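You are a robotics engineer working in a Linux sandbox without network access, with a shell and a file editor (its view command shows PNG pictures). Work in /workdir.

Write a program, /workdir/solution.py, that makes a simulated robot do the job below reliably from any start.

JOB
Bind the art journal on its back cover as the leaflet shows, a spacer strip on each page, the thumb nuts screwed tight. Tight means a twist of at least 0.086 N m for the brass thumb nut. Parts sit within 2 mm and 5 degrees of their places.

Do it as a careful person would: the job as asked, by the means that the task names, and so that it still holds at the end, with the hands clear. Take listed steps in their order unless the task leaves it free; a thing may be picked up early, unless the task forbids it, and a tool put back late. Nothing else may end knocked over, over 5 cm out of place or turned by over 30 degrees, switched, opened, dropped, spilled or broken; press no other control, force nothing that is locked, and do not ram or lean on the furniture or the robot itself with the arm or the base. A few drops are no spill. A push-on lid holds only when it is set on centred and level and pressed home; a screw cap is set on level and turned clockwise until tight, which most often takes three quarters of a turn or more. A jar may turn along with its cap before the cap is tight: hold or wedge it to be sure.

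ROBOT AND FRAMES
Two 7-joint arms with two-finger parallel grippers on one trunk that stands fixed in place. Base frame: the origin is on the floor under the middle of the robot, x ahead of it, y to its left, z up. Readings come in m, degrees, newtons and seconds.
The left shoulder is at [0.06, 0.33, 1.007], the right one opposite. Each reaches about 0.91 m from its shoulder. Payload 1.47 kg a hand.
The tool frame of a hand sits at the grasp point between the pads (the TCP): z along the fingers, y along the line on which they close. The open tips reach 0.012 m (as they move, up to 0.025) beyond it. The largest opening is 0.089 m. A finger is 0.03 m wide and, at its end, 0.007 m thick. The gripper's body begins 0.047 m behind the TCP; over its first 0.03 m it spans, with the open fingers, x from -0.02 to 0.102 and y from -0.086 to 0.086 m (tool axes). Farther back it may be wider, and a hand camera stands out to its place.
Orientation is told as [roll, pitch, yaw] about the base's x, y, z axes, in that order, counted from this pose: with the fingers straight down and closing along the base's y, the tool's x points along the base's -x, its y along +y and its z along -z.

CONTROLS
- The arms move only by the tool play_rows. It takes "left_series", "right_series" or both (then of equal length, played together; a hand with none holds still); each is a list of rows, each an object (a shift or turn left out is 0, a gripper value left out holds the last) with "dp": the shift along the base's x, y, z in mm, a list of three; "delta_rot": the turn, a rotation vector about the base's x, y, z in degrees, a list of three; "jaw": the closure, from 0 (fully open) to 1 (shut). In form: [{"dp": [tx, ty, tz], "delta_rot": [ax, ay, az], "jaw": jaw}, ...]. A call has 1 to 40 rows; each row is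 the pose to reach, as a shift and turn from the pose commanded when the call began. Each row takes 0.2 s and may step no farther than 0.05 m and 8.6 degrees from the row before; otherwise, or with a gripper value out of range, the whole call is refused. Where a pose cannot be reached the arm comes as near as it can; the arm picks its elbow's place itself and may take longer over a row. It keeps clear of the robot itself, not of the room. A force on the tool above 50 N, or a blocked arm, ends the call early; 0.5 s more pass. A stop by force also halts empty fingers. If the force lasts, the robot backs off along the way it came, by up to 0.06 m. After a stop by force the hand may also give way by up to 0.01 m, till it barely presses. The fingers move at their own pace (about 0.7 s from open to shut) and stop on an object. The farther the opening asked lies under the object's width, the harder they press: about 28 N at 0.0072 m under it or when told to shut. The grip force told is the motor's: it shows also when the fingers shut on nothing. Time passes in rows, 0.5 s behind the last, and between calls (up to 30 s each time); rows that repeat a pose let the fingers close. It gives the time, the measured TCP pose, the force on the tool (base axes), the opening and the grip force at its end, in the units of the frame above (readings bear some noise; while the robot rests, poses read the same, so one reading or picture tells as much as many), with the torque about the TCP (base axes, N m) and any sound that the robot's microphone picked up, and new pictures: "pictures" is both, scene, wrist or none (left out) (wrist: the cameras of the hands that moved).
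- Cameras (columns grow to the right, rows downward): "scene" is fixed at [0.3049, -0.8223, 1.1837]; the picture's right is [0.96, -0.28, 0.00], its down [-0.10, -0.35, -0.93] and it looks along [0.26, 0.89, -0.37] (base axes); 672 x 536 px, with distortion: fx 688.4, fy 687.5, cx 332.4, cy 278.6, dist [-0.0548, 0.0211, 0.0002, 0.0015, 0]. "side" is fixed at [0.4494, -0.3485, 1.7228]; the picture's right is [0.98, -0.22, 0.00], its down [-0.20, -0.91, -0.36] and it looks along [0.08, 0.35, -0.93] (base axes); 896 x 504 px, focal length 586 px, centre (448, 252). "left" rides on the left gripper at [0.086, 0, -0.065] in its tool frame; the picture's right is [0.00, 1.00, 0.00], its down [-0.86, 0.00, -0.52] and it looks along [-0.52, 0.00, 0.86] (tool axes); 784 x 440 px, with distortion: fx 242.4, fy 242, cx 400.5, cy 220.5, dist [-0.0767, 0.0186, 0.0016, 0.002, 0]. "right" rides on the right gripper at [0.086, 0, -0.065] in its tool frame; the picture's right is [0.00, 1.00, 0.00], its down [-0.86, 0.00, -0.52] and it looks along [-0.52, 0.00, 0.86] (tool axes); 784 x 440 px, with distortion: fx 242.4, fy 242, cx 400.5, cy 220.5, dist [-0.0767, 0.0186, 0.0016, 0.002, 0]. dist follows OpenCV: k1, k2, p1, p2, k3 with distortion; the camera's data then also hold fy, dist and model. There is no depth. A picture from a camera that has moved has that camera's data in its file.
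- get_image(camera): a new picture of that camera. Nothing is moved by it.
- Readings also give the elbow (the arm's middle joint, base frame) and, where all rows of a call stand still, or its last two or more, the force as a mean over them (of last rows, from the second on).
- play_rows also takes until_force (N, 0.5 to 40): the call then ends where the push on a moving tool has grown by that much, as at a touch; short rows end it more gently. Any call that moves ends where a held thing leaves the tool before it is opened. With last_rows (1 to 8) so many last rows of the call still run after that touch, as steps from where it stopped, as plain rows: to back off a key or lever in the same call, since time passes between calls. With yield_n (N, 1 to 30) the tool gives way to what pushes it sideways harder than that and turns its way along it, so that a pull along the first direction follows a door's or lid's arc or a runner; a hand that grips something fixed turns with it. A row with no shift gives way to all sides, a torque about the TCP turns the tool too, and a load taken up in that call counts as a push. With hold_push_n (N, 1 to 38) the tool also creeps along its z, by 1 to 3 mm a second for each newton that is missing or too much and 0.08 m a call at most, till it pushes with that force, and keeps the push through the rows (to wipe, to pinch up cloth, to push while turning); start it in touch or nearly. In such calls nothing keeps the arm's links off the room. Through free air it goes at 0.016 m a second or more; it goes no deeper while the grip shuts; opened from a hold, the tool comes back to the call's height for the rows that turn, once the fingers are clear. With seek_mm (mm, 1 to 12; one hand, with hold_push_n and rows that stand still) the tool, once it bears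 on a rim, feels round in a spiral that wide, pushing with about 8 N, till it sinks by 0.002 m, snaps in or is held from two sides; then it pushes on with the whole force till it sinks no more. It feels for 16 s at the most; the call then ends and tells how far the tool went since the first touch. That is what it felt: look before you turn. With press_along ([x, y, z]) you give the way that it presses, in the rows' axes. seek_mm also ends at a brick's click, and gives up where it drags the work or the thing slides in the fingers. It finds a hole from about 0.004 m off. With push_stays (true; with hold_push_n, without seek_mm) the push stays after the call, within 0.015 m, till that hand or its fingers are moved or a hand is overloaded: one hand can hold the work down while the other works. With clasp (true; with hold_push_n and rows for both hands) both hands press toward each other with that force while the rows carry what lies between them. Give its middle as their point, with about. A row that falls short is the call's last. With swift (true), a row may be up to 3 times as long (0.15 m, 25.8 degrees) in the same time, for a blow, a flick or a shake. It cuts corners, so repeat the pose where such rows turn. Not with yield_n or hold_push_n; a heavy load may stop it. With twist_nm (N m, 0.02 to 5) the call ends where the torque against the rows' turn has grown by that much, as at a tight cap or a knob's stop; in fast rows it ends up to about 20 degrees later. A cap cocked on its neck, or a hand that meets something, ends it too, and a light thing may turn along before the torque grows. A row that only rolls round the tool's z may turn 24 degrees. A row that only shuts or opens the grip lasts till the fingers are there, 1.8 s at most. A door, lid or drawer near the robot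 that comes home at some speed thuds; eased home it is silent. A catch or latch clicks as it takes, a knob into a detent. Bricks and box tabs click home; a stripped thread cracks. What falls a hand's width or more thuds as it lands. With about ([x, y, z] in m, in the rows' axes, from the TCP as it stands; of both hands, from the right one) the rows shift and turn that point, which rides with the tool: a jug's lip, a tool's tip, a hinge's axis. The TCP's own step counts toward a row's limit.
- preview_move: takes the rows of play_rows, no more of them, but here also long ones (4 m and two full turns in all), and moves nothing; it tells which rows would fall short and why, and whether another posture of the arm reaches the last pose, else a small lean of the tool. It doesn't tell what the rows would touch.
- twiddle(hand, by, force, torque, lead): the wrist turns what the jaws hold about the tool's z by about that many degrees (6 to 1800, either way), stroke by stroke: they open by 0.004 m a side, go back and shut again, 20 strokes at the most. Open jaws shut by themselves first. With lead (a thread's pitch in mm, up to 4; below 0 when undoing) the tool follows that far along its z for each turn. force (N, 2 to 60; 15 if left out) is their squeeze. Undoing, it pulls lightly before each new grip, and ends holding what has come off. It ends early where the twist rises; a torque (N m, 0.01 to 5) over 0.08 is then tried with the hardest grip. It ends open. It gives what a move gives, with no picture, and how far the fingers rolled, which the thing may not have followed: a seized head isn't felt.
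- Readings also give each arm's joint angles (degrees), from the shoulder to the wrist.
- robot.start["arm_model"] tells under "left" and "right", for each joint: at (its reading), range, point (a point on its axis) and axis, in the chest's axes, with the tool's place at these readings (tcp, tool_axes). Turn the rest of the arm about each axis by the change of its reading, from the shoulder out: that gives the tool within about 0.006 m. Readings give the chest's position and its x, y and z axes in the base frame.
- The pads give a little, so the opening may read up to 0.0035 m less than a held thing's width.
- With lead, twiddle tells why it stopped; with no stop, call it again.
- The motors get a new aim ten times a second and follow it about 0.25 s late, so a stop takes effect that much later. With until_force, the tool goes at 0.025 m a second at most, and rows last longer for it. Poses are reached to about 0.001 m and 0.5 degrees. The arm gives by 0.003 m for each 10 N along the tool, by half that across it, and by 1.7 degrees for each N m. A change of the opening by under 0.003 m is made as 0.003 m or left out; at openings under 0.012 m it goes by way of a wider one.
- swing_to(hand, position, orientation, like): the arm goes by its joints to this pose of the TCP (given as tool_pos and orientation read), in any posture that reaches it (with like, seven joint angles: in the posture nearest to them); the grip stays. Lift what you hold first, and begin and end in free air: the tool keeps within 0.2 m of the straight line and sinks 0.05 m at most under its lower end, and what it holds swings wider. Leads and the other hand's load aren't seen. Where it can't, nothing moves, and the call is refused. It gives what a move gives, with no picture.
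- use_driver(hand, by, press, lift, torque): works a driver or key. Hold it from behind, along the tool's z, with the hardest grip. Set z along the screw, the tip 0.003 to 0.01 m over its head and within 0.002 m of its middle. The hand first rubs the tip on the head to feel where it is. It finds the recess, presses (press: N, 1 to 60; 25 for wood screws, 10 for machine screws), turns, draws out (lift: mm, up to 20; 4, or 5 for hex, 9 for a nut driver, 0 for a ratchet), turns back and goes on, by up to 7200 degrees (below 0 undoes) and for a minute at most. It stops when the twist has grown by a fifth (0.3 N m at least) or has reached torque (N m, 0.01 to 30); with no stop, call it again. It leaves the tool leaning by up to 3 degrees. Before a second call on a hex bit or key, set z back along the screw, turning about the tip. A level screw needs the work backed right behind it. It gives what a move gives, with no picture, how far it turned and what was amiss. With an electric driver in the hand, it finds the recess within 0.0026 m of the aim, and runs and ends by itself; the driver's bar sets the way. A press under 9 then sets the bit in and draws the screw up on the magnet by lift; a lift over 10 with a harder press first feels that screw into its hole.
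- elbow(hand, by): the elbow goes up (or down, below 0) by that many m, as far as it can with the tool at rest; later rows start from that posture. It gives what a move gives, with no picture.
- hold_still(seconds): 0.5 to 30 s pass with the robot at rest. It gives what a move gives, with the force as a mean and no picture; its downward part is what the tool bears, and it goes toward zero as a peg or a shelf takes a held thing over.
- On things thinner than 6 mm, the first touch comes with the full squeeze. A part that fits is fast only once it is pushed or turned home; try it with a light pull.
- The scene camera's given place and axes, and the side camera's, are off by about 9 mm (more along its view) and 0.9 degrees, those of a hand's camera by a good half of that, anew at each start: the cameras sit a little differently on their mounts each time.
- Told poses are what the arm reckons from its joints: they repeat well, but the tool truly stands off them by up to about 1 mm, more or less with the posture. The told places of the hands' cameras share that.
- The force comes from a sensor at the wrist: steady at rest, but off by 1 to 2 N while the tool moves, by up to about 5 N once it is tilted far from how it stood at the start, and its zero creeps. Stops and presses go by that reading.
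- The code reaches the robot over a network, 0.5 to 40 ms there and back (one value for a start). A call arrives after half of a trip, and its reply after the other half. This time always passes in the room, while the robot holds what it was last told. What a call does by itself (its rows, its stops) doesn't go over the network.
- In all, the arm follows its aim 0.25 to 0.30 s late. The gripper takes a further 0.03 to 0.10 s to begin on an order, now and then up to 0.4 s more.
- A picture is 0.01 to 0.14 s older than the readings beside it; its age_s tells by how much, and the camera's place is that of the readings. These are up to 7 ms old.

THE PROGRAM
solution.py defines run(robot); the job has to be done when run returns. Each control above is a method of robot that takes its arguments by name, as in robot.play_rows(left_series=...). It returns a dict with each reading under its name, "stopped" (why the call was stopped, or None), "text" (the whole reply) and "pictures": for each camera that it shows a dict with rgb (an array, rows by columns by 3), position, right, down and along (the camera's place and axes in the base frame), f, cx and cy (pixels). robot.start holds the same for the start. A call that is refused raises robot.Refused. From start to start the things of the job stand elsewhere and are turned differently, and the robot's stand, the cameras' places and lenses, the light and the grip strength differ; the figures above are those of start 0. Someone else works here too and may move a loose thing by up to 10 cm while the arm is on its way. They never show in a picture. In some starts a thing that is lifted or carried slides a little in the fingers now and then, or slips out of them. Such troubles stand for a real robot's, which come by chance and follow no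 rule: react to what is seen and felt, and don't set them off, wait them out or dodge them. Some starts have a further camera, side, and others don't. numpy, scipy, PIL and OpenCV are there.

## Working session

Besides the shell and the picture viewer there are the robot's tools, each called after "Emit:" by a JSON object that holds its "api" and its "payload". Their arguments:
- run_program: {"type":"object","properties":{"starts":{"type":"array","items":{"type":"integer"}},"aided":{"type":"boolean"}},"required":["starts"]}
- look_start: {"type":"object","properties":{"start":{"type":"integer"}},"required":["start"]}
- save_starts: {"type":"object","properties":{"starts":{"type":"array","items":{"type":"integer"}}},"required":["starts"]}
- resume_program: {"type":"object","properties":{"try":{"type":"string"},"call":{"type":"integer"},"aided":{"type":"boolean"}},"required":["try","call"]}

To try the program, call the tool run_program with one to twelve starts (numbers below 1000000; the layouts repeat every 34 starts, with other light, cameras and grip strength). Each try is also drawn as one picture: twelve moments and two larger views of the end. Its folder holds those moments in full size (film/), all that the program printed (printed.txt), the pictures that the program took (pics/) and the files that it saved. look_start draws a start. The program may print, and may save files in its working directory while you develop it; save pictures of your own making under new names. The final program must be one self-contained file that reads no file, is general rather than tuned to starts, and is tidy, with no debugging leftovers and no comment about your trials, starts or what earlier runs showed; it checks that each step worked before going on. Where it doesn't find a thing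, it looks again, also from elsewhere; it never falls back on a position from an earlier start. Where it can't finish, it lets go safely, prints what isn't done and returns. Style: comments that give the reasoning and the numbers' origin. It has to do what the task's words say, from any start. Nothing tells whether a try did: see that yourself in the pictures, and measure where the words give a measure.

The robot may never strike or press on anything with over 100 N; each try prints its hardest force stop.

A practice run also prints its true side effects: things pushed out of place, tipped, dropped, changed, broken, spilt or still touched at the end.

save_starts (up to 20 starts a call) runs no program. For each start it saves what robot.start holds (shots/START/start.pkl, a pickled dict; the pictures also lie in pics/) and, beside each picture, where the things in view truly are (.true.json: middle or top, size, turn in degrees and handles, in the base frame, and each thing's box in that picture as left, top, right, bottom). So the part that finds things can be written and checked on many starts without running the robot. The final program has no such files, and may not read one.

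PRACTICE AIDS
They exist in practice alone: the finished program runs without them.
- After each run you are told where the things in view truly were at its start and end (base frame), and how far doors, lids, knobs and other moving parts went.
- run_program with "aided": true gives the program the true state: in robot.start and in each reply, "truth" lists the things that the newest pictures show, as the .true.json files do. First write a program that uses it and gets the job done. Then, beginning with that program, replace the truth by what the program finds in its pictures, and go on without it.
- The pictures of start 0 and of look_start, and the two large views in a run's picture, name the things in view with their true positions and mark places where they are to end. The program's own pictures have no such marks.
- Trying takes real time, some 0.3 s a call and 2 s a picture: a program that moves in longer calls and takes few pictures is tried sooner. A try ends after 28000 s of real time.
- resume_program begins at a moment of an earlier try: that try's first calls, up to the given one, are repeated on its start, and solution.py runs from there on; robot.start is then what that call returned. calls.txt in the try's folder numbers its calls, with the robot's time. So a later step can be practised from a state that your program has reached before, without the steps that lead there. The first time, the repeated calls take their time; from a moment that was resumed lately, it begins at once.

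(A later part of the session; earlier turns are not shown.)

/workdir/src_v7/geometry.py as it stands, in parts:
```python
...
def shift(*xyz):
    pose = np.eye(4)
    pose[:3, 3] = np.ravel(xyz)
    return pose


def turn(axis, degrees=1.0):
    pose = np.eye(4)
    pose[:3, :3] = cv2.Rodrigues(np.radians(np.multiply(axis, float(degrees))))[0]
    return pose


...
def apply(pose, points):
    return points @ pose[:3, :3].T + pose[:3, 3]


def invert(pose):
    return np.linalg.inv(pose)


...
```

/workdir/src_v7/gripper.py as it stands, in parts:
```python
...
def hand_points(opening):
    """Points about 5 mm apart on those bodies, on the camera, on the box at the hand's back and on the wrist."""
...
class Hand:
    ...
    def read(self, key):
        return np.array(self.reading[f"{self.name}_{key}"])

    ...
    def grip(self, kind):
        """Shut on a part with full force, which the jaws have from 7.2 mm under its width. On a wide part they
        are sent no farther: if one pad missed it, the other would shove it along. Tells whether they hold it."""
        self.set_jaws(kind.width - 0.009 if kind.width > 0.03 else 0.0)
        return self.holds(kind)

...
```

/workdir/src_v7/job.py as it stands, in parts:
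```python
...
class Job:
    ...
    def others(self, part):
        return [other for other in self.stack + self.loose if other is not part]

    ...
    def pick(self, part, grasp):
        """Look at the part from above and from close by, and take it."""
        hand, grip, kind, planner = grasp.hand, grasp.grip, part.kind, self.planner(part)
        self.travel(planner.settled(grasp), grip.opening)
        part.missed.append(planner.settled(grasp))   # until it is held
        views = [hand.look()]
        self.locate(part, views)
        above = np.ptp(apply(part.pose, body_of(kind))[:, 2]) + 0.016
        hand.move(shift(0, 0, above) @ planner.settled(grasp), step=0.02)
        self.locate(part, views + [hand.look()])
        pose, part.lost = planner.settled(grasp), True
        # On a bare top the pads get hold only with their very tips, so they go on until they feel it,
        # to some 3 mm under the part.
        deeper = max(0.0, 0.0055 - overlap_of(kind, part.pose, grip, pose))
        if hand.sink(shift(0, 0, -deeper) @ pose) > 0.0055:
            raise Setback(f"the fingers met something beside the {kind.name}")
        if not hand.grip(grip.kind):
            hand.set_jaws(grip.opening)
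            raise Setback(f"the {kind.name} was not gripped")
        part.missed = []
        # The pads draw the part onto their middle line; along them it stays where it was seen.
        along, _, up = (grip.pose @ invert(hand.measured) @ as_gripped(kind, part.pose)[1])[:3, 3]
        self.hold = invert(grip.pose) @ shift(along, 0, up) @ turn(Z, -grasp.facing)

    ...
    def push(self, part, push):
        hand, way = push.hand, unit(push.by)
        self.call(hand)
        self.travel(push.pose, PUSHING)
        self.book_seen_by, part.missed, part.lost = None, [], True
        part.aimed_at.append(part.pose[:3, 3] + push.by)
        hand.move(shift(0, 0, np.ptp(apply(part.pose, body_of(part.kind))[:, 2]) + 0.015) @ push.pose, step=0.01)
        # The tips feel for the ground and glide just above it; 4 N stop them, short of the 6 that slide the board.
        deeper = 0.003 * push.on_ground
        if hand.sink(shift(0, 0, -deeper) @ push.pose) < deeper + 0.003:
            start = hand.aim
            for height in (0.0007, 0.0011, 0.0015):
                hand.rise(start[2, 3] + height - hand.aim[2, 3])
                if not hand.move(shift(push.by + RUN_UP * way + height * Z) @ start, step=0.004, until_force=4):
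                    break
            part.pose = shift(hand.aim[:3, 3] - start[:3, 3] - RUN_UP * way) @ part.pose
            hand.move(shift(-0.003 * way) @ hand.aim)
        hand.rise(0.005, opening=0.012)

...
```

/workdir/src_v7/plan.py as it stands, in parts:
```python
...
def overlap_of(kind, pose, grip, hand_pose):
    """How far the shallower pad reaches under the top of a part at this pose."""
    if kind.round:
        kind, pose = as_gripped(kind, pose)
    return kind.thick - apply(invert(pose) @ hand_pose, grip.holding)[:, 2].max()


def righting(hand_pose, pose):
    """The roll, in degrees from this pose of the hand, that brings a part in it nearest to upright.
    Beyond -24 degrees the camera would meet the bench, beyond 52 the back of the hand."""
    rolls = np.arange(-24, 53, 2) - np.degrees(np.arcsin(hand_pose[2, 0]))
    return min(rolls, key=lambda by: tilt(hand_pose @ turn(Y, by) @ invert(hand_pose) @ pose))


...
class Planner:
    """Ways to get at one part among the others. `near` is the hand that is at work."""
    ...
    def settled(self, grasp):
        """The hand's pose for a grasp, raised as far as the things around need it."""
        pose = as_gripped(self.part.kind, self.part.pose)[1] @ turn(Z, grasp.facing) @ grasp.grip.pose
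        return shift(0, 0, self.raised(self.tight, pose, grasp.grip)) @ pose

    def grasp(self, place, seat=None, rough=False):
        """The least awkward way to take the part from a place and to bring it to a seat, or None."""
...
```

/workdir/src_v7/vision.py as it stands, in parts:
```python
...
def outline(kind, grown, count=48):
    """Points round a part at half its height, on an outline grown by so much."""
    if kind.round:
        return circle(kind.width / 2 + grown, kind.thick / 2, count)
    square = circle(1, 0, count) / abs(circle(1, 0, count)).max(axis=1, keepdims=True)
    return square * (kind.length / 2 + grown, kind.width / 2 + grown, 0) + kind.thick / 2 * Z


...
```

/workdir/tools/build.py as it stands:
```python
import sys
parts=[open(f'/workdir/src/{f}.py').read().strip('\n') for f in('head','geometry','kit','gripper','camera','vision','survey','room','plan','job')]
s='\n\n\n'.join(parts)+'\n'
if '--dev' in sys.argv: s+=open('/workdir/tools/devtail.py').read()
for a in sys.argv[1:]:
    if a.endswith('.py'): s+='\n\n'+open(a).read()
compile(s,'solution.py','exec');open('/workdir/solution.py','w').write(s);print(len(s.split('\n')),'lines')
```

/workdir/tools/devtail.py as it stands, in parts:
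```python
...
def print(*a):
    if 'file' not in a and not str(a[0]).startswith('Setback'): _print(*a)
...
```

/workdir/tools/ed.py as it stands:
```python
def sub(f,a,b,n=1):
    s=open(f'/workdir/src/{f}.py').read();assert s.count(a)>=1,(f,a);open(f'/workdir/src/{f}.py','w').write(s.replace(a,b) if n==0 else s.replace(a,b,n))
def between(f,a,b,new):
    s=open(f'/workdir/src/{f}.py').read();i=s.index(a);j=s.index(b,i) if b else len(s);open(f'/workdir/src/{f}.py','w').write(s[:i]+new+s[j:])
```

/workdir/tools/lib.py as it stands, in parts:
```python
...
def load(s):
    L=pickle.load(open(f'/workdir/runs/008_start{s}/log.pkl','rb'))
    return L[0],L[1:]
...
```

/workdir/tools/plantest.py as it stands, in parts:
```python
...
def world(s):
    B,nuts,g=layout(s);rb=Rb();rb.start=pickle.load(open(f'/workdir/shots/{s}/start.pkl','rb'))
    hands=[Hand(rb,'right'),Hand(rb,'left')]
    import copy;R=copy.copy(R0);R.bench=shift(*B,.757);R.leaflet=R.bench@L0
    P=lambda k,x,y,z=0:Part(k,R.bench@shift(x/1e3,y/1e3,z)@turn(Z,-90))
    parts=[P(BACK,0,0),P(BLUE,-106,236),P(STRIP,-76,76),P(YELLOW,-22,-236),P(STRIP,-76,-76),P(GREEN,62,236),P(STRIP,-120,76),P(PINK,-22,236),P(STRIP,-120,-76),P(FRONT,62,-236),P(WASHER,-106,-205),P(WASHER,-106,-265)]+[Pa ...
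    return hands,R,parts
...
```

```bash
cd /workdir; f=runs/023_start223/log.txt; for n in $(grep -n 'does not show flat' $f | cut -d: -f1); do sed -n "$((n-24)),$((n+30))p" $f | grep -v '      lean' | cut -c1-160; echo; echo; done
```

```text
    left 31.6
  #93 t142 r n1  (716.4 -74.4 816.9) F(0.4 -0.1 -0.5) Tz0.00 w14.7  
  #94 t143 r n24 until=3 (716.4 -74.3 813.5) F(0.5 0.1 0.2) Tz0.01 w14.7 STOP the force on the tool ch 
    left 31.5
  #95 t144 r n1  (713.1 -76.4 817.3) F(0.0 -0.2 -0.3) Tz0.00 w14.7  
  #96 t146 r n24 until=3 (713.8 -76.4 813.3) F(0.0 -0.1 0.7) Tz0.02 w14.7 STOP the force on the tool ch 
    left 31.3
  #97 t146 r n1  (715.4 -76.1 816.8) F(0.3 -0.1 -0.1) Tz0.00 w14.7  
  #98 t149 r n24 until=3 (716.8 -75.9 805.2) F(-0.2 -0.1 0.7) Tz0.02 w14.7 STOP the force on the tool ch 
    left 23.2
  #99 t150 r n1  (716.6 -76.1 805.0) F(-0.1 -0.4 2.9) Tz0.03 w14.7  
  #100 t155 r n2 hold_=3 seek_=2.5 press=[0, 0, -1] (716.3 -77.3 786.4) F(0.0 -0.1 0.5) Tz0.00 w14.7 STOP it sank and bears again, [' the first touch: [-0.0005,
  #101 t156 r n3 until=3 (716.3 -77.3 786.4) F(0.1 -0.2 0.4) Tz0.01 w14.7 STOP the force on the tool ch 
    left 4.4
    SEEK
  #102 t158 r n2  (716.2 -77.4 786.3) F(0.1 -0.1 -0.1) Tz0.01 w26.9  
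  #103 t159 r n4  (716.2 -76.8 838.0) F(0.3 -0.1 -0.4) Tz0.00 w26.9  
  #104 t160 r n1  (716.4 -76.8 838.1) F(0.2 0.0 -0.2) Tz0.00 w88.6  
  #106 pic 23 right
  #107 t164 r n12  (695.7 -75.5 826.7) F(0.5 0.0 -0.1) Tz0.01 w88.6  
  #109 pic 24 right
    fit blue page 2 (697.3 -76.1 759.9) yaw -90.7 tip (-0.4 0.4) sup (0.47 0.46 0.45 0.91) b-0.15 
    fit spacer strip 2 (715.9 -76.1 762.3) yaw -90.4 tip (-0.1 0.1) sup (0.74 0.41 0.44 0.72) b-0.16 
    book False (696.2 -75.2 756.4) yaw -90.3 tip (0.0 0.0) 
!! SETBACK the spacer strip does not show flat on the book
  #110 t169 r n12  (715.3 -75.6 847.6) F(0.5 0.0 -0.2) Tz0.00 w88.6  
  #112 pic 25 right
  #113 t173 r n12  (715.1 -75.2 848.0) F(0.3 0.1 -0.2) Tz0.01 w88.6  
  #115 pic 26 right
  #116 t177 r n12  (715.2 -75.3 846.8) F(0.3 0.0 -0.1) Tz0.01 w88.6  
  #118 pic 27 right
    fit spacer strip 3 (714.9 -76.1 764.2) yaw -90.2 tip (1.1 -34.0) sup (0.43 0.41 0.32 0.48) b0.04 
    fit spacer strip 3 (716.0 -75.9 762.8) yaw -90.4 tip (0.1 0.0) sup (0.82 0.54 0.29 0.59) b-0.11 
    ASTRAY spacer strip (716.0 -75.9 762.8) yaw -90.4 tip (0.1 0.0)
  #119 t185 r n1  (715.2 -75.3 836.9) F(0.4 0.1 -0.2) Tz0.01 w2.8  
  #120 t186 r n1  (715.3 -75.5 832.2) F(0.0 0.0 -0.1) Tz0.01 w2.8  
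  #121 t193 r n31 until=3 (715.8 -75.3 787.9) F(0.4 0.2 -0.1) Tz0.00 w0.0 STOP the force on the tool ch 
    left 1.2
  #122 t194 r n1  (715.3 -75.6 792.9) F(0.3 -0.1 -0.4) Tz0.01 w11.9  
    PRESSED
DONE spacer strip 2
== yellow page (674.8 -310.9 756.9) yaw -89.9 tip (0.0 0.0) right roll 0 pitch 0 off 0 c0 facing -180 cpu 24 wall 313
  #123 t195 r n3  (714.6 -75.8 836.7) F(0.2 -0.2 -0.6) Tz-0.01 w11.9  
  #124 t196 r n1  (696.0 -75.1 838.1) F(0.3 -0.1 -0.3) Tz0.01 w88.6  
  #126 pic 28 right
  #127 t200 r n12  (696.5 -74.8 827.5) F(0.3 0.1 -0.1) Tz0.01 w88.6  
  #129 pic 29 right
    fit blue page 2 (696.9 -76.2 759.2) yaw -90.7 tip (-0.2 0.3) sup (0.41 0.38 0.51 0.83) b0.01 
    fit spacer strip 2 (715.6 -76.0 761.7) yaw -90.4 tip (-0.0 0.1) sup (0.62 0.63 0.44 0.74) b-0.11 
    book True (696.6 -75.9 756.4) yaw -90.4 tip (0.0 0.0) 


    left -0.1
  #165 t253 r n2  (621.3 -1.3 775.4) F(0.5 0.1 -0.4) Tz0.01 w14.7  
  #166 t254 r n5  (621.2 -0.8 837.1) F(0.5 0.1 -0.5) Tz0.01 w14.7  
  #167 t256 r n7  (715.8 -76.8 836.9) F(0.6 0.2 -0.2) Tz0.00 w14.7  
  #169 pic 37 right
    fit spacer strip 1 (716.0 -77.5 816.2) yaw 90.0 tip (0.3 0.1) sup (0.82 0.83 0.99 0.73) b-0.05 
    held vs grip (-0.5 -0.3 0.1) yaw 0.2 tip (0.1 0.1) seat (715.5 -77.2 767.3) yaw -90.4 tip (0.0 0.0)
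  #170 t259 r n2  (714.9 -76.5 817.9) F(0.7 -0.1 -0.2) Tz0.02 w14.7  
  #171 t262 r n21 until=3 (716.1 -76.4 805.5) F(0.6 -0.1 0.3) Tz0.01 w14.7 STOP the force on the tool ch 
    left 17.8
  #172 t263 r n1  (715.6 -76.9 804.8) F(1.1 0.5 2.1) Tz0.03 w14.7  
  #173 t269 r n2 hold_=3 seek_=2.5 press=[0, 0, -1] (716.0 -76.8 791.3) F(0.5 -0.1 0.1) Tz0.01 w14.7 STOP it sank and bears again, ['since the first touch: [0.0
  #174 t270 r n3 until=3 (716.0 -76.8 791.3) F(0.6 -0.1 0.3) Tz0.01 w14.7 STOP the force on the tool ch 
    left 3.6
    SEEK
  #175 t271 r n2  (715.9 -76.8 791.2) F(0.7 0.1 -0.3) Tz0.01 w26.9  
  #176 t273 r n4  (715.9 -76.9 837.9) F(0.6 0.0 -0.8) Tz0.01 w26.9  
  #177 t274 r n1  (715.9 -76.9 837.8) F(0.7 0.0 -0.5) Tz0.01 w88.9  
  #179 pic 38 right
  #180 t278 r n12  (696.5 -77.1 827.8) F(0.5 -0.1 -0.3) Tz0.00 w88.9  
  #182 pic 39 right
    fit yellow page 2 (696.6 -76.2 764.5) yaw -90.5 tip (-0.2 -0.3) sup (0.75 0.72 0.61 0.93) b-0.16 
    fit spacer strip 2 (716.4 -75.5 765.5) yaw -90.5 tip (-0.1 -0.0) sup (0.69 0.37 0.77 0.28) b0.07 
    book False (696.5 -77.1 756.7) yaw -90.4 tip (0.0 0.0) 
!! SETBACK the spacer strip does not show flat on the book
  #183 t283 r n12  (715.8 -76.9 846.7) F(0.5 0.0 -0.5) Tz0.00 w88.9  
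  #185 pic 40 right
  #186 t287 r n12  (715.9 -77.5 847.4) F(0.5 -0.1 -0.3) Tz0.00 w88.9  
  #188 pic 41 right
  #189 t291 r n12  (716.0 -77.3 847.2) F(0.7 -0.1 -0.5) Tz0.01 w88.9  
  #191 pic 42 right
    fit spacer strip 3 (716.0 -75.4 768.5) yaw -90.6 tip (-0.3 13.7) sup (0.17 0.54 0.41 0.75) b-0.18 
    fit spacer strip 3 (715.4 -75.4 766.9) yaw -90.4 tip (-0.5 0.0) sup (0.42 0.36 0.61 0.79) b-0.34 
    fit spacer strip 3 (716.0 -75.3 768.4) yaw -90.7 tip (-0.4 14.1) sup (0.15 0.55 0.40 0.73) b-0.16 
    fit spacer strip 3 (715.4 -75.4 766.8) yaw -90.4 tip (-0.6 0.0) sup (0.55 0.39 0.65 0.79) b-0.32 
    ASTRAY spacer strip (715.4 -75.4 766.8) yaw -90.4 tip (-0.6 0.0)
  #192 t299 r n1  (715.9 -77.5 837.6) F(0.4 -0.1 -0.5) Tz0.01 w1.8  
  #193 t300 r n1  (715.7 -77.5 832.0) F(0.4 0.0 -0.4) Tz0.01 w1.8  
  #194 t306 r n27 until=3 (715.9 -77.2 793.0) F(0.4 -0.3 1.9) Tz0.01 w0.0  
    left 0.7
  #195 t307 r n1  (716.1 -77.1 797.3) F(0.7 -0.2 -0.5) Tz0.00 w11.9  
    PRESSED
DONE spacer strip 4
== green page (760.5 160.7 757.6) yaw -90.1 tip (0.0 0.0) left roll 16 pitch 0 off -10 c39 facing 0 cpu 37 wall 510
  #196 t309 r n3  (716.3 -77.5 837.0) F(0.7 -0.2 -0.5) Tz0.00 w11.9  
  #197 t312 r n13  (509.9 -490.5 1006.7) F(0.9 -0.1 -0.6) Tz0.00 w88.9  
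  #198 t312 r n1  (510.1 -490.3 1006.8) F(0.6 0.0 -0.4) Tz0.01 w88.9  
  #199 t317 l n16  (698.0 -65.4 829.0) F(0.6 0.2 -0.1) Tz-0.03 w88.9  
  #201 pic 43 left
  #202 t322 l n14  (671.8 -46.4 826.4) F(0.6 0.2 0.1) Tz-0.01 w88.9  
```

```bash
cd /workdir; for d in runs/01[789]_start* runs/02[0-3]_start*; do [ -f $d/log.txt ] || continue; if grep -qE '^== .* pitch -?[47] ' $d/log.txt; then echo "--- $d"; grep -E '^(== (green|front|pink|yellow|blue)|!!|    LAID|    SLIDE|DONE (green|front))' $d/log.txt | grep -v None | grep -A2 -E 'pitch -?[47] ' | sed 's/ tip ([^)]*)//; s/ cpu.*wall.*//' | cut -c1-125 | head -24; fi; done
```

```text
--- runs/018_start39
== blue page (690.3 -125.5 775.2) yaw -88.9 right roll -4 pitch 4 off 20 c233 facing -180
!! SETBACK the blue page was not gripped
    SLIDE (-57 -56) cpu 33
--- runs/018_start45
== blue page (732.0 45.6 760.2) yaw -89.0 left roll 0 pitch -4 off 10 c176 facing 0
    LAID (641.9 261.1 757.1) yaw -89.9 False
== blue page (641.9 261.1 757.1) yaw -89.9 left roll 24 pitch 0 off 0 c47 facing 0
--- runs/018_start56
== blue page (633.0 85.0 760.7) yaw -89.6 left roll 0 pitch -4 off -0 c165 facing 0
    LAID (542.5 311.6 757.5) yaw -89.9 False
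== blue page (542.5 311.6 757.5) yaw -89.9 left roll 0 pitch 0 off 0 c0 facing 0
--- runs/019_start45
== blue page (731.8 44.7 761.0) yaw -89.5 left roll 0 pitch -4 off 10 c84 facing 0
    LAID (642.0 261.2 757.6) yaw -89.9 False
== blue page (642.0 261.2 757.6) yaw -89.9 left roll 24 pitch 0 off 0 c40 facing 0
--- runs/022_start147
== green page (809.0 260.6 756.6) yaw -90.0 left roll 0 pitch -7 off -30 c186 facing 0
    SLIDE (-0 40) cpu 37 ('left', '(808.8 188.1 786.4) yaw 0.0', np.False_, 186)
    LAID (641.0 260.7 757.1) yaw -90.0 False
--
== front cover (809.3 -210.3 758.0) yaw -90.0 right roll 20 pitch 7 off -45 c200 facing -180
    SLIDE (-80 -0) cpu 59 ('right', '(843.0 -215.9 786.8) yaw 0.0', np.False_, 77)
!! SETBACK the front cover had to be pushed clear
== front cover (798.7 -210.3 758.1) yaw -92.2 right roll 36 pitch 4 off -10 c116 facing -180
    LAID (641.0 260.7 757.1) yaw 90.0 False
== front cover (641.0 260.7 757.1) yaw 90.0 left roll 24 pitch 0 off 0 c50 facing 0
--- runs/022_start159
== green page (809.2 144.8 757.2) yaw -89.0 left roll 20 pitch -7 off -45 c127 facing 0
    SLIDE (-12 -0) cpu 52 ('left', '(845.1 163.2 780.8) yaw 1.0', np.False_, 154)
    LAID (642.1 111.6 757.1) yaw -89.9 False
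--
== front cover (810.5 -359.7 756.6) yaw -89.8 right roll -4 pitch 7 off -0 c135 facing -180
    SLIDE (-40 -0) cpu 72 ('right', '(848.2 -359.4 780.5) yaw 0.2', np.False_, 54)
!! SETBACK the front cover had to be pushed clear
--- runs/023_start215
== green page (810.1 260.3 757.6) yaw -90.1 left roll 4 pitch -7 off -45 c186 facing 0
    SLIDE (0 40) cpu 37 ('left', '(809.6 187.8 787.4) yaw -0.1', np.False_, 188)
!! SETBACK the green page was not gripped
--
== green page (808.3 259.4 757.4) yaw -90.1 left roll 0 pitch -7 off -20 c162 facing 0
    SLIDE (0 40) cpu 73 ('left', '(807.9 186.9 787.4) yaw -0.1', np.False_, 190)
!! SETBACK the left arm was stopped: stopped in row 8 (left hand): the held thing left the tool; the commanded pose is now th
--- runs/023_start227
== green page (810.8 154.3 755.3) yaw -89.0 left roll 28 pitch -7 off 30 c150 facing 0
    SLIDE (-0 12) cpu 44 ('left', '(811.7 83.2 789.8) yaw 1.0', np.False_, 287)
    LAID (642.0 111.6 757.0) yaw -89.9 False
--
== front cover (802.7 -359.6 758.7) yaw -90.1 right roll 0 pitch 7 off -10 c94 facing -180
    LAID (642.0 111.6 757.0) yaw -89.9 False
== front cover (642.0 111.6 757.0) yaw -89.9 right roll 8 pitch 0 off 0 c15 facing -180
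```

```bash
cd /workdir; grep -E '^(    book|!!|DONE|    SLIDE)' runs/023_start227/log.txt | cut -c1-110; cat start0/pics/000_scene.json | head -40; ls shots/0/pics; python3 -c "
import json
d=json.load(open('shots/0/pics/000_scene.true.json'));print(d.keys());print(json.dumps(d['things'][:3])[:1500])"
```

```text
    book True (748.6 -123.7 758.5) yaw -89.4 tip (0.0 0.0) 
    book True (748.2 -123.2 759.6) yaw -89.2 tip (0.0 0.0) 
DONE blue page 1
    book True (748.0 -124.4 759.2) yaw -89.2 tip (0.0 0.0) 
DONE spacer strip 2
    book True (747.8 -124.4 758.8) yaw -89.2 tip (0.0 0.0) 
DONE yellow page 3
    book True (748.0 -124.4 759.3) yaw -89.1 tip (0.0 0.0) 
DONE spacer strip 4
    SLIDE (-0 40) cpu 32 ('left', '(810.4 39.4 786.6) yaw 0.1 tip (32.0 0.0)', np.False_, 334)
!! SETBACK the green page had to be pushed clear
    SLIDE (-0 12) cpu 44 ('left', '(811.7 83.2 789.8) yaw 1.0 tip (32.0 0.0)', np.False_, 287)
    book True (748.1 -124.3 759.0) yaw -89.0 tip (0.0 0.0) 
    book True (747.9 -123.5 758.9) yaw -89.9 tip (0.0 0.0) 
DONE green page 5
    book True (747.8 -123.7 758.9) yaw -89.6 tip (0.0 0.0) 
DONE spacer strip 6
    book True (748.0 -124.1 759.7) yaw -89.5 tip (0.0 0.0) 
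DONE pink page 7
    book True (747.8 -123.9 759.3) yaw -89.3 tip (0.0 0.0) 
DONE spacer strip 8
    SLIDE (-80 -1) cpu 68 ('right', '(845.0 -364.1 783.4) yaw 0.6 tip (32.0 0.0)', np.False_, 65)
!! SETBACK the front cover had to be pushed clear
    book True (744.6 -123.7 759.1) yaw -89.9 tip (0.0 0.0) 
    book True (744.8 -123.6 759.0) yaw -89.9 tip (0.0 0.0) 
DONE front cover 9
DONE washer 10
    book True (745.0 -124.3 758.5) yaw -89.7 tip (0.0 0.0) 
DONE washer 11
    book True (744.7 -124.6 758.6) yaw -89.6 tip (0.0 0.0) 
DONE thumb nut 12
    book True (746.6 -124.2 759.6) yaw -90.1 tip (0.0 0.0) 
DONE thumb nut 13
{"position": [0.3049, -0.8223, 1.1837], "right": [0.9606, -0.2779, 0.0], "down": [-0.102, -0.3527, -0.9302], "along": [0.2585, 0.8935, -0.3671], "f": 688.4, "cx": 332.4, "cy": 278.6, "fy": 687.5, "dist": [-0.0548, 0.0211, 0.0002, 0.0015, 0], "model": "radial", "age_s": 0.114}000_left.json
000_left.png
000_left.true.json
000_right.json
000_right.png
000_right.true.json
000_scene.json
000_scene.png
000_scene.true.json
000_side.json
000_side.png
000_side.true.json
dict_keys(['time_s', 'things'])
[{"name": "blue page", "centre": [0.542, 0.211, 0.76], "size": [0.12, 0.055, 0.005], "yaw": -90.0, "tilt": 0, "foot_top_z": [0.757, 0.762], "box": [278, 269, 327, 300]}, {"name": "spacer strip", "centre": [0.528, 0.051, 0.758], "size": [0.12, 0.015, 0.003], "yaw": -90.0, "tilt": 0, "foot_top_z": [0.757, 0.76], "box": [303, 307, 334, 344]}, {"name": "yellow page", "centre": [0.626, -0.261, 0.76], "size": [0.12, 0.055, 0.005], "yaw": -90.0, "tilt": 0, "foot_top_z": [0.757, 0.762], "box": [433, 401, 531, 473]}]
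```

```bash
cd /workdir; f=runs/023_start227/log.txt; n=$(grep -n 'SLIDE (-80' $f | cut -d: -f1); sed -n "$((n-3)),$((n+62))p" $f | grep -v '      lean' | cut -c1-150; for s in 147 159; do f=runs/022_start$s/log.txt; n=$(grep -n 'front cover had to be pushed' $f | head -1 | cut -d: -f1); sed -n "$((n-14)),$((n))p" $f | cut -c1-150; grep -E '^    book' $f | cut -c1-60 | tail -7; done
```

```text
DONE spacer strip 8
== front cover (811.2 -358.8 758.7) yaw -89.4 tip (0.0 0.0) None cpu 56 wall 726
== front cover (811.2 -358.8 758.7) yaw -89.4 tip (0.0 0.0) None cpu 56 wall 727
    SLIDE (-80 -1) cpu 68 ('right', '(845.0 -364.1 783.4) yaw 0.6 tip (32.0 0.0)', np.False_, 65)
  #283 t471 r n1  (747.4 -124.7 837.6) F(0.0 0.4 0.5) Tz-0.01 w88.8  
  #284 t474 r n11  (844.7 -364.5 842.5) F(-0.1 0.1 0.4) Tz-0.02 w2.0  
  #285 t476 r n5  (844.7 -364.3 801.9) F(0.1 0.1 0.3) Tz-0.01 w2.0  
  #286 t479 r n13 until=3 (844.9 -364.2 782.7) F(0.0 0.0 0.3) Tz0.00 w2.0  
    left -0.7
  #287 t479 r n1  (845.0 -364.1 784.3) F(0.2 0.1 0.4) Tz-0.01 w2.0  
  #288 t481 r n22 until=4 (825.6 -364.0 784.9) F(0.5 0.1 0.6) Tz-0.02 w2.0 STOP the force on the tool ch 
  #289 t482 r n1  (825.7 -364.0 784.6) F(0.5 -0.3 2.2) Tz0.00 w2.0  
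  #290 t483 r n17 until=4 (824.7 -364.1 784.4) F(1.4 0.1 0.9) Tz0.00 w2.4 STOP the force on the tool ch 
  #291 t484 r n1  (824.9 -364.2 784.3) F(1.4 0.2 2.3) Tz-0.02 w2.0  
  #292 t485 r n17 until=4 (822.2 -364.8 784.7) F(1.6 -0.1 1.8) Tz0.01 w1.6 STOP the force on the tool ch 
  #293 t486 r n1  (824.8 -364.4 783.6) F(-0.2 0.1 0.2) Tz-0.01 w1.2  
  #294 t487 r n1  (824.6 -364.5 788.9) F(0.0 0.2 0.8) Tz0.00 w12.0  
!! SETBACK the front cover had to be pushed clear
  #295 t489 r n4  (824.8 -364.5 842.9) F(0.0 -0.1 0.2) Tz0.00 w12.0  
  #296 t492 r n16  (771.6 -347.5 848.7) F(-0.2 0.0 0.6) Tz-0.01 w88.4  
  #298 pic 62 right
  #299 t496 r n12  (770.8 -348.1 848.2) F(0.2 -0.2 0.0) Tz0.02 w88.4  
  #301 pic 63 right
  #302 t500 r n12  (770.9 -347.0 848.7) F(0.0 0.2 0.4) Tz-0.01 w88.4  
  #304 pic 64 right
    fit front cover 3 (802.7 -359.6 758.7) yaw -90.1 tip (-0.2 0.8) sup (0.95 0.92 0.97 0.99) b-0.06 
    fit front cover 3 (802.8 -359.6 758.6) yaw -90.1 tip (-0.2 0.0) sup (0.97 0.79 0.99 0.99) b0.01 
    ASTRAY front cover (802.7 -359.6 758.7) yaw -90.1 tip (-0.2 0.8)
== front cover (802.7 -359.6 758.7) yaw -90.1 tip (-0.2 0.8) None cpu 75 wall 816
== front cover (802.7 -359.6 758.7) yaw -90.1 tip (-0.2 0.8) right roll 0 pitch 7 off -10 c94 facing -180 cpu 76 wall 818
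  #305 t515 r n27  (801.1 -369.9 839.4) F(-0.2 0.0 0.3) Tz0.00 w64.4  
  #307 pic 65 right
    fit front cover 1 (802.4 -360.0 758.6) yaw -90.1 tip (0.0 0.5) sup (0.98 0.96 0.99 0.99) b-0.02 
    fit front cover 1 (802.4 -360.0 758.6) yaw -90.1 tip (0.0 0.5) sup (0.98 0.96 0.99 0.99) b-0.02 
  #308 t518 r n3  (800.4 -369.7 796.4) F(0.0 0.1 0.2) Tz-0.01 w64.4  
  #310 pic 66 right
    fit front cover 2 (802.5 -359.8 758.9) yaw -90.2 tip (0.0 0.2) sup (0.98 0.96 0.98 0.98) b-0.05 
    fit front cover 2 (802.5 -359.8 758.9) yaw -90.2 tip (0.0 0.2) sup (0.98 0.96 0.98 0.98) b-0.05 
  #311 t523 r n15 until=3 (800.0 -369.5 774.0) F(-0.2 0.1 1.0) Tz0.00 w64.4  
    left -0.3
  #312 t524 r n2  (800.1 -369.6 775.3) F(0.3 -0.1 2.7) Tz0.00 w58.0  
  #313 t526 r n5  (800.0 -368.7 839.2) F(-0.2 0.1 -0.6) Tz0.00 w58.0  
  #314 t531 r n25  (639.3 102.6 840.2) F(-0.3 0.2 -0.1) Tz-0.01 w58.0  
  #315 t540 r n40 until=3 (639.7 101.8 780.6) F(-0.1 0.3 -0.1) Tz0.00 w58.0  
  #316 t541 r n15 until=3 (639.9 101.8 775.4) F(0.0 0.1 0.6) Tz0.00 w58.0 STOP the force on the tool ch 
    left 16.9
  #317 t542 r n2  (639.9 101.8 775.4) F(0.1 0.0 0.3) Tz0.00 w64.4  
    LAID (642.0 111.6 757.0) yaw -89.9 tip (0.0 0.0) False
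== front cover (642.0 111.6 757.0) yaw -89.9 tip (0.0 0.0) right roll 8 pitch 0 off 0 c15 facing -180 cpu 76 wall 879
  #318 t544 r n5  (639.4 102.5 838.4) F(0.1 0.1 -0.1) Tz0.00 w64.4  
  #319 t547 r n7  (747.0 -124.0 835.3) F(0.0 0.2 0.3) Tz0.01 w88.4  
  #321 pic 67 right
  #322 t551 r n13  (747.3 -122.7 827.4) F(-0.1 0.3 0.2) Tz-0.01 w88.4  
  #324 pic 68 right
    fit pink page 2 (744.6 -123.8 778.2) yaw -90.0 tip (-0.1 -0.7) sup (0.68 0.77 0.75 0.99) b0.12 
    fit spacer strip 2 (764.1 -123.6 780.1) yaw -89.9 tip (-0.1 -0.0) sup (0.91 0.94 0.83 0.84) b0.11 
    book True (744.6 -123.7 759.1) yaw -89.9 tip (0.0 0.0) 
  #325 t554 r n1  (748.2 -124.7 834.3) F(0.1 0.2 0.0) Tz0.00 w88.4  
  #326 t558 r n13  (642.5 110.7 836.3) F(-0.2 0.1 0.0) Tz-0.01 w64.4  
  #328 pic 69 right
    fit front cover 1 (642.2 111.5 758.5) yaw -89.6 tip (0.1 0.0) sup (0.98 0.96 1.00 0.99) b0.03 
  #274 t472 l n13  (509.8 489.2 1007.0) F(0.3 0.1 -0.5) Tz-0.01 w88.9  
  #275 t473 l n1  (509.9 490.3 1007.2) F(0.2 0.1 -0.4) Tz-0.01 w88.9  
  #276 t477 r n16  (843.1 -215.6 841.8) F(0.1 0.5 0.0) Tz-0.04 w1.6  
  #277 t479 r n4  (843.3 -216.1 805.0) F(-0.1 0.1 0.3) Tz-0.01 w1.6  
  #278 t482 r n13 until=3 (843.3 -216.2 786.5) F(0.2 0.2 0.4) Tz-0.01 w1.6  
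    left -0.3
  #279 t482 r n1  (843.3 -216.2 787.6) F(0.1 0.2 0.2) Tz-0.01 w1.6  
  #280 t485 r n22 until=4 (814.9 -216.3 788.7) F(0.0 0.1 2.4) Tz-0.02 w0.0 STOP the force on the tool ch 
  #281 t486 r n1  (815.1 -216.6 788.5) F(-0.4 0.6 3.8) Tz-0.01 w0.0  
  #282 t488 r n15 until=4 (806.8 -216.4 788.3) F(-0.1 -0.1 2.7) Tz-0.01 w0.0 STOP the force on the tool ch 
  #283 t488 r n1  (806.8 -216.4 788.3) F(-0.5 0.0 4.1) Tz-0.01 w0.0  
  #284 t490 r n13 until=4 (802.5 -215.7 788.3) F(-1.1 0.1 3.1) Tz-0.01 w0.0 STOP the force on the tool ch 
  #285 t490 r n1  (805.2 -215.3 788.3) F(-2.3 0.0 5.0) Tz-0.01 w0.0  
  #286 t492 r n1  (805.4 -215.8 791.1) F(0.1 0.3 0.2) Tz-0.01 w12.0  
!! SETBACK the front cover had to be pushed clear
    book True (746.1 24.1 756.7) yaw -89.8 tip (0.0 0.0) 
    book True (747.3 24.1 756.2) yaw -89.5 tip (0.0 0.0) 
    book True (747.4 24.3 756.4) yaw -89.7 tip (0.0 0.0) 
    book True (747.9 24.5 756.3) yaw -89.6 tip (0.0 0.0) 
    book True (747.5 24.3 756.3) yaw -89.5 tip (0.0 0.0) 
    book True (747.6 24.4 756.3) yaw -89.6 tip (0.0 0.0) 
    book True (747.3 24.3 757.0) yaw -90.1 tip (0.0 0.0) 
    book True (747.7 -124.1 758.1) yaw -89.8 tip (0.0 0.0) 
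DONE spacer strip 8
== front cover (810.5 -359.7 756.6) yaw -89.8 tip (0.0 0.0) None cpu 61 wall 904
== front cover (810.5 -359.7 756.6) yaw -89.8 tip (0.0 0.0) right roll -4 pitch 7 off -0 c135 facing -180 cpu 62 wall 905
    SLIDE (-40 -0) cpu 72 ('right', '(848.2 -359.4 780.5) yaw 0.2 tip (24.0 0.0)', np.False_, 54)
  #276 t472 r n1  (747.1 -123.5 835.0) F(-0.3 -0.2 0.5) Tz0.01 w88.8  
  #277 t475 r n11  (847.7 -359.8 840.6) F(0.1 -0.3 0.0) Tz0.01 w1.6  
  #278 t477 r n5  (847.7 -358.8 798.8) F(0.2 -0.4 0.0) Tz0.03 w1.6  
  #279 t480 r n13 until=3 (848.3 -358.9 780.5) F(0.5 -0.3 -0.2) Tz0.03 w1.6  
    left 0.0
  #280 t481 r n1  (848.3 -358.9 780.6) F(0.6 -0.1 -0.2) Tz0.01 w1.6  
  #281 t484 r n12 until=4 (803.0 -359.1 781.2) F(0.4 -0.3 0.1) Tz0.02 w2.0  
  #282 t485 r n1  (805.5 -360.0 780.9) F(0.4 -0.2 -0.2) Tz0.02 w2.0  
  #283 t486 r n1  (806.8 -359.4 786.3) F(0.8 -0.4 -0.2) Tz0.03 w12.0  
!! SETBACK the front cover had to be pushed clear
    book True (747.6 -124.0 758.4) yaw -89.9 tip (0.0 0.0) 
    book True (747.7 -124.1 758.1) yaw -89.8 tip (0.0 0.0) 
    book True (747.4 -124.8 757.2) yaw -89.7 tip (0.0 0.0) 
    book True (747.1 -123.9 757.2) yaw -89.8 tip (0.0 0.0) 
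    book True (747.4 -124.3 756.9) yaw -89.8 tip (0.0 0.0) 
    book True (746.7 -124.1 756.5) yaw -89.7 tip (0.0 0.0) 
    book True (746.9 -123.8 757.1) yaw -90.1 tip (0.0 0.0) 
```

```bash
cd /workdir; python3 - <<'E'
exec(open('/workdir/tools/ed.py').read())
sub('plan','''def righting(hand_pose, pose):''','''def straddles(hand_pose, grip, other):
    """Whether the open jaws, give or take 4 mm, would pass on both sides of another part and then shut on it."""
    along, across, _ = apply(invert(hand_pose) @ other.pose, outline(other.kind, 0, 400)).T
    across = across[abs(along) < 0.015]
    return across.size > 0 and abs(across).max() < grip.opening / 2 + 0.004 and np.ptp(across) > grip.kind.width - 0.002


def righting(hand_pose, pose):''')
sub('job','''        # On a bare top the pads get hold only with their very tips, so they go on until they feel it,
        # to some 3 mm under the part.
        deeper = max(0.0, 0.0055 - overlap_of(kind, part.pose, grip, pose))
''','''        # On a bare top the pads get hold only with their very tips, so they go on until they feel it,
        # to some 3 mm under the part; but not if it lies on its like, which they would take along.
        deeper = max(0.0, 0.0055 - overlap_of(kind, part.pose, grip, pose))
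        deeper *= not any(straddles(pose, grip, other) for other in self.others(part))
''')
sub('job','''        # The tips feel for the ground and glide just above it; 4 N stop them, short of the 6 that slide the board.
''','''        # The tips feel for the ground and glide just above it, higher each time that they catch on it;
        # 4 N stop them, short of the 6 that slide the board.
''')
sub('job','for height in (0.0007, 0.0011, 0.0015):','for height in (0.0007, 0.0011, 0.0015) if push.on_ground else (0.0007,):')
E
cat > /tmp/st.py <<'E'
import sys;sys.argv=['x'];__name__='m'
exec(open('/workdir/tools/plantest.py').read())
hands,R,parts=world(11)
g=parts[5];pk=parts[7];print(g.kind.name,pk.kind.name,pk.pose[:3,3])
for dx,dy,yaw in((-.0055,.003,0),(0,0,0),(.003,.04,3),(-.009,0,0),(-.015,0,0),(0,0,30)):
    g.pose=shift(dx,dy,.0055)@pk.pose@turn(Z,yaw)
    seat=parts[0].pose@shift(0,.0005,.0136)
    PL=Planner(hands,hands[1],R,parts,g);G=PL.grasp(g.pose,seat)
    if G is None: print(dx,dy,yaw,None);continue
    pose=PL.settled(G);low=apply(pose,hand_points(G.grip.opening))[:,2].min()
    print(dx,dy,yaw,G.grip.roll,round(G.cost),'low %.1f'%(low*1e3),'ov %.1f'%(1e3*overlap_of(g.kind,g.pose,G.grip,pose)),[o.kind.name for o in parts if o is not g and straddles(pose,G.grip,o)])
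hands,R,parts=world(0)
for p in parts[1:]:
    PL=Planner(hands,hands[1],R,parts,p);G=PL.grasp(p.pose);pose=PL.settled(G)
    print(p.kind.name,[o.kind.name for o in parts if o is not p and straddles(pose,G.grip,o)],end='; ')
E
python3 tools/build.py --dev; python3 /tmp/st.py
```

```text
1826 lines
green page pink page [0.726 0.261 0.757]
-0.0055 0.003 0 24 74 low 761.7 ov 3.3 ['pink page']
0 0 0 24 74 low 761.7 ov 3.3 ['pink page']
0.003 0.04 3 16 45 low 757.8 ov 7.6 ['pink page']
-0.009 0 0 24 74 low 761.7 ov 3.3 []
-0.015 0 0 24 74 low 761.7 ov 3.3 []
0 0 30 24 75 low 761.7 ov 3.3 []
blue page []; spacer strip []; yellow page []; spacer strip []; green page []; spacer strip []; pink page []; spacer strip []; front cover []; washer []; washer []; thumb nut []; thumb nut []; 
```

```bash
cd /workdir; timeout 550 python3 tools/mock.py 2>&1 | tail -5; rm -rf src_v8; cp -r src src_v8; python3 -c "
import random;random.seed(5)
print([l+34*random.randrange(100,29000) for l in (17,28,22,7,14,27,32,0)])"
```

```text
The journal is bound.
  #645 t944 r n2  (666.3 17.6 838.2) F(0.0 0.0 0.0) Tz0.00 w28.0  ['']
  #646 t948 r n14  (510.0 -489.9 1007.2) F(0.0 0.0 0.0) Tz0.00 w89.0  ['']
  #647 t948 r n1  (510.0 -489.9 1007.2) F(0.0 0.0 0.0) Tz0.00 w89.0  ['']
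END cpu 33 wall 31
[697391, 288008, 829826, 402839, 889318, 772643, 940948, 827696]
```

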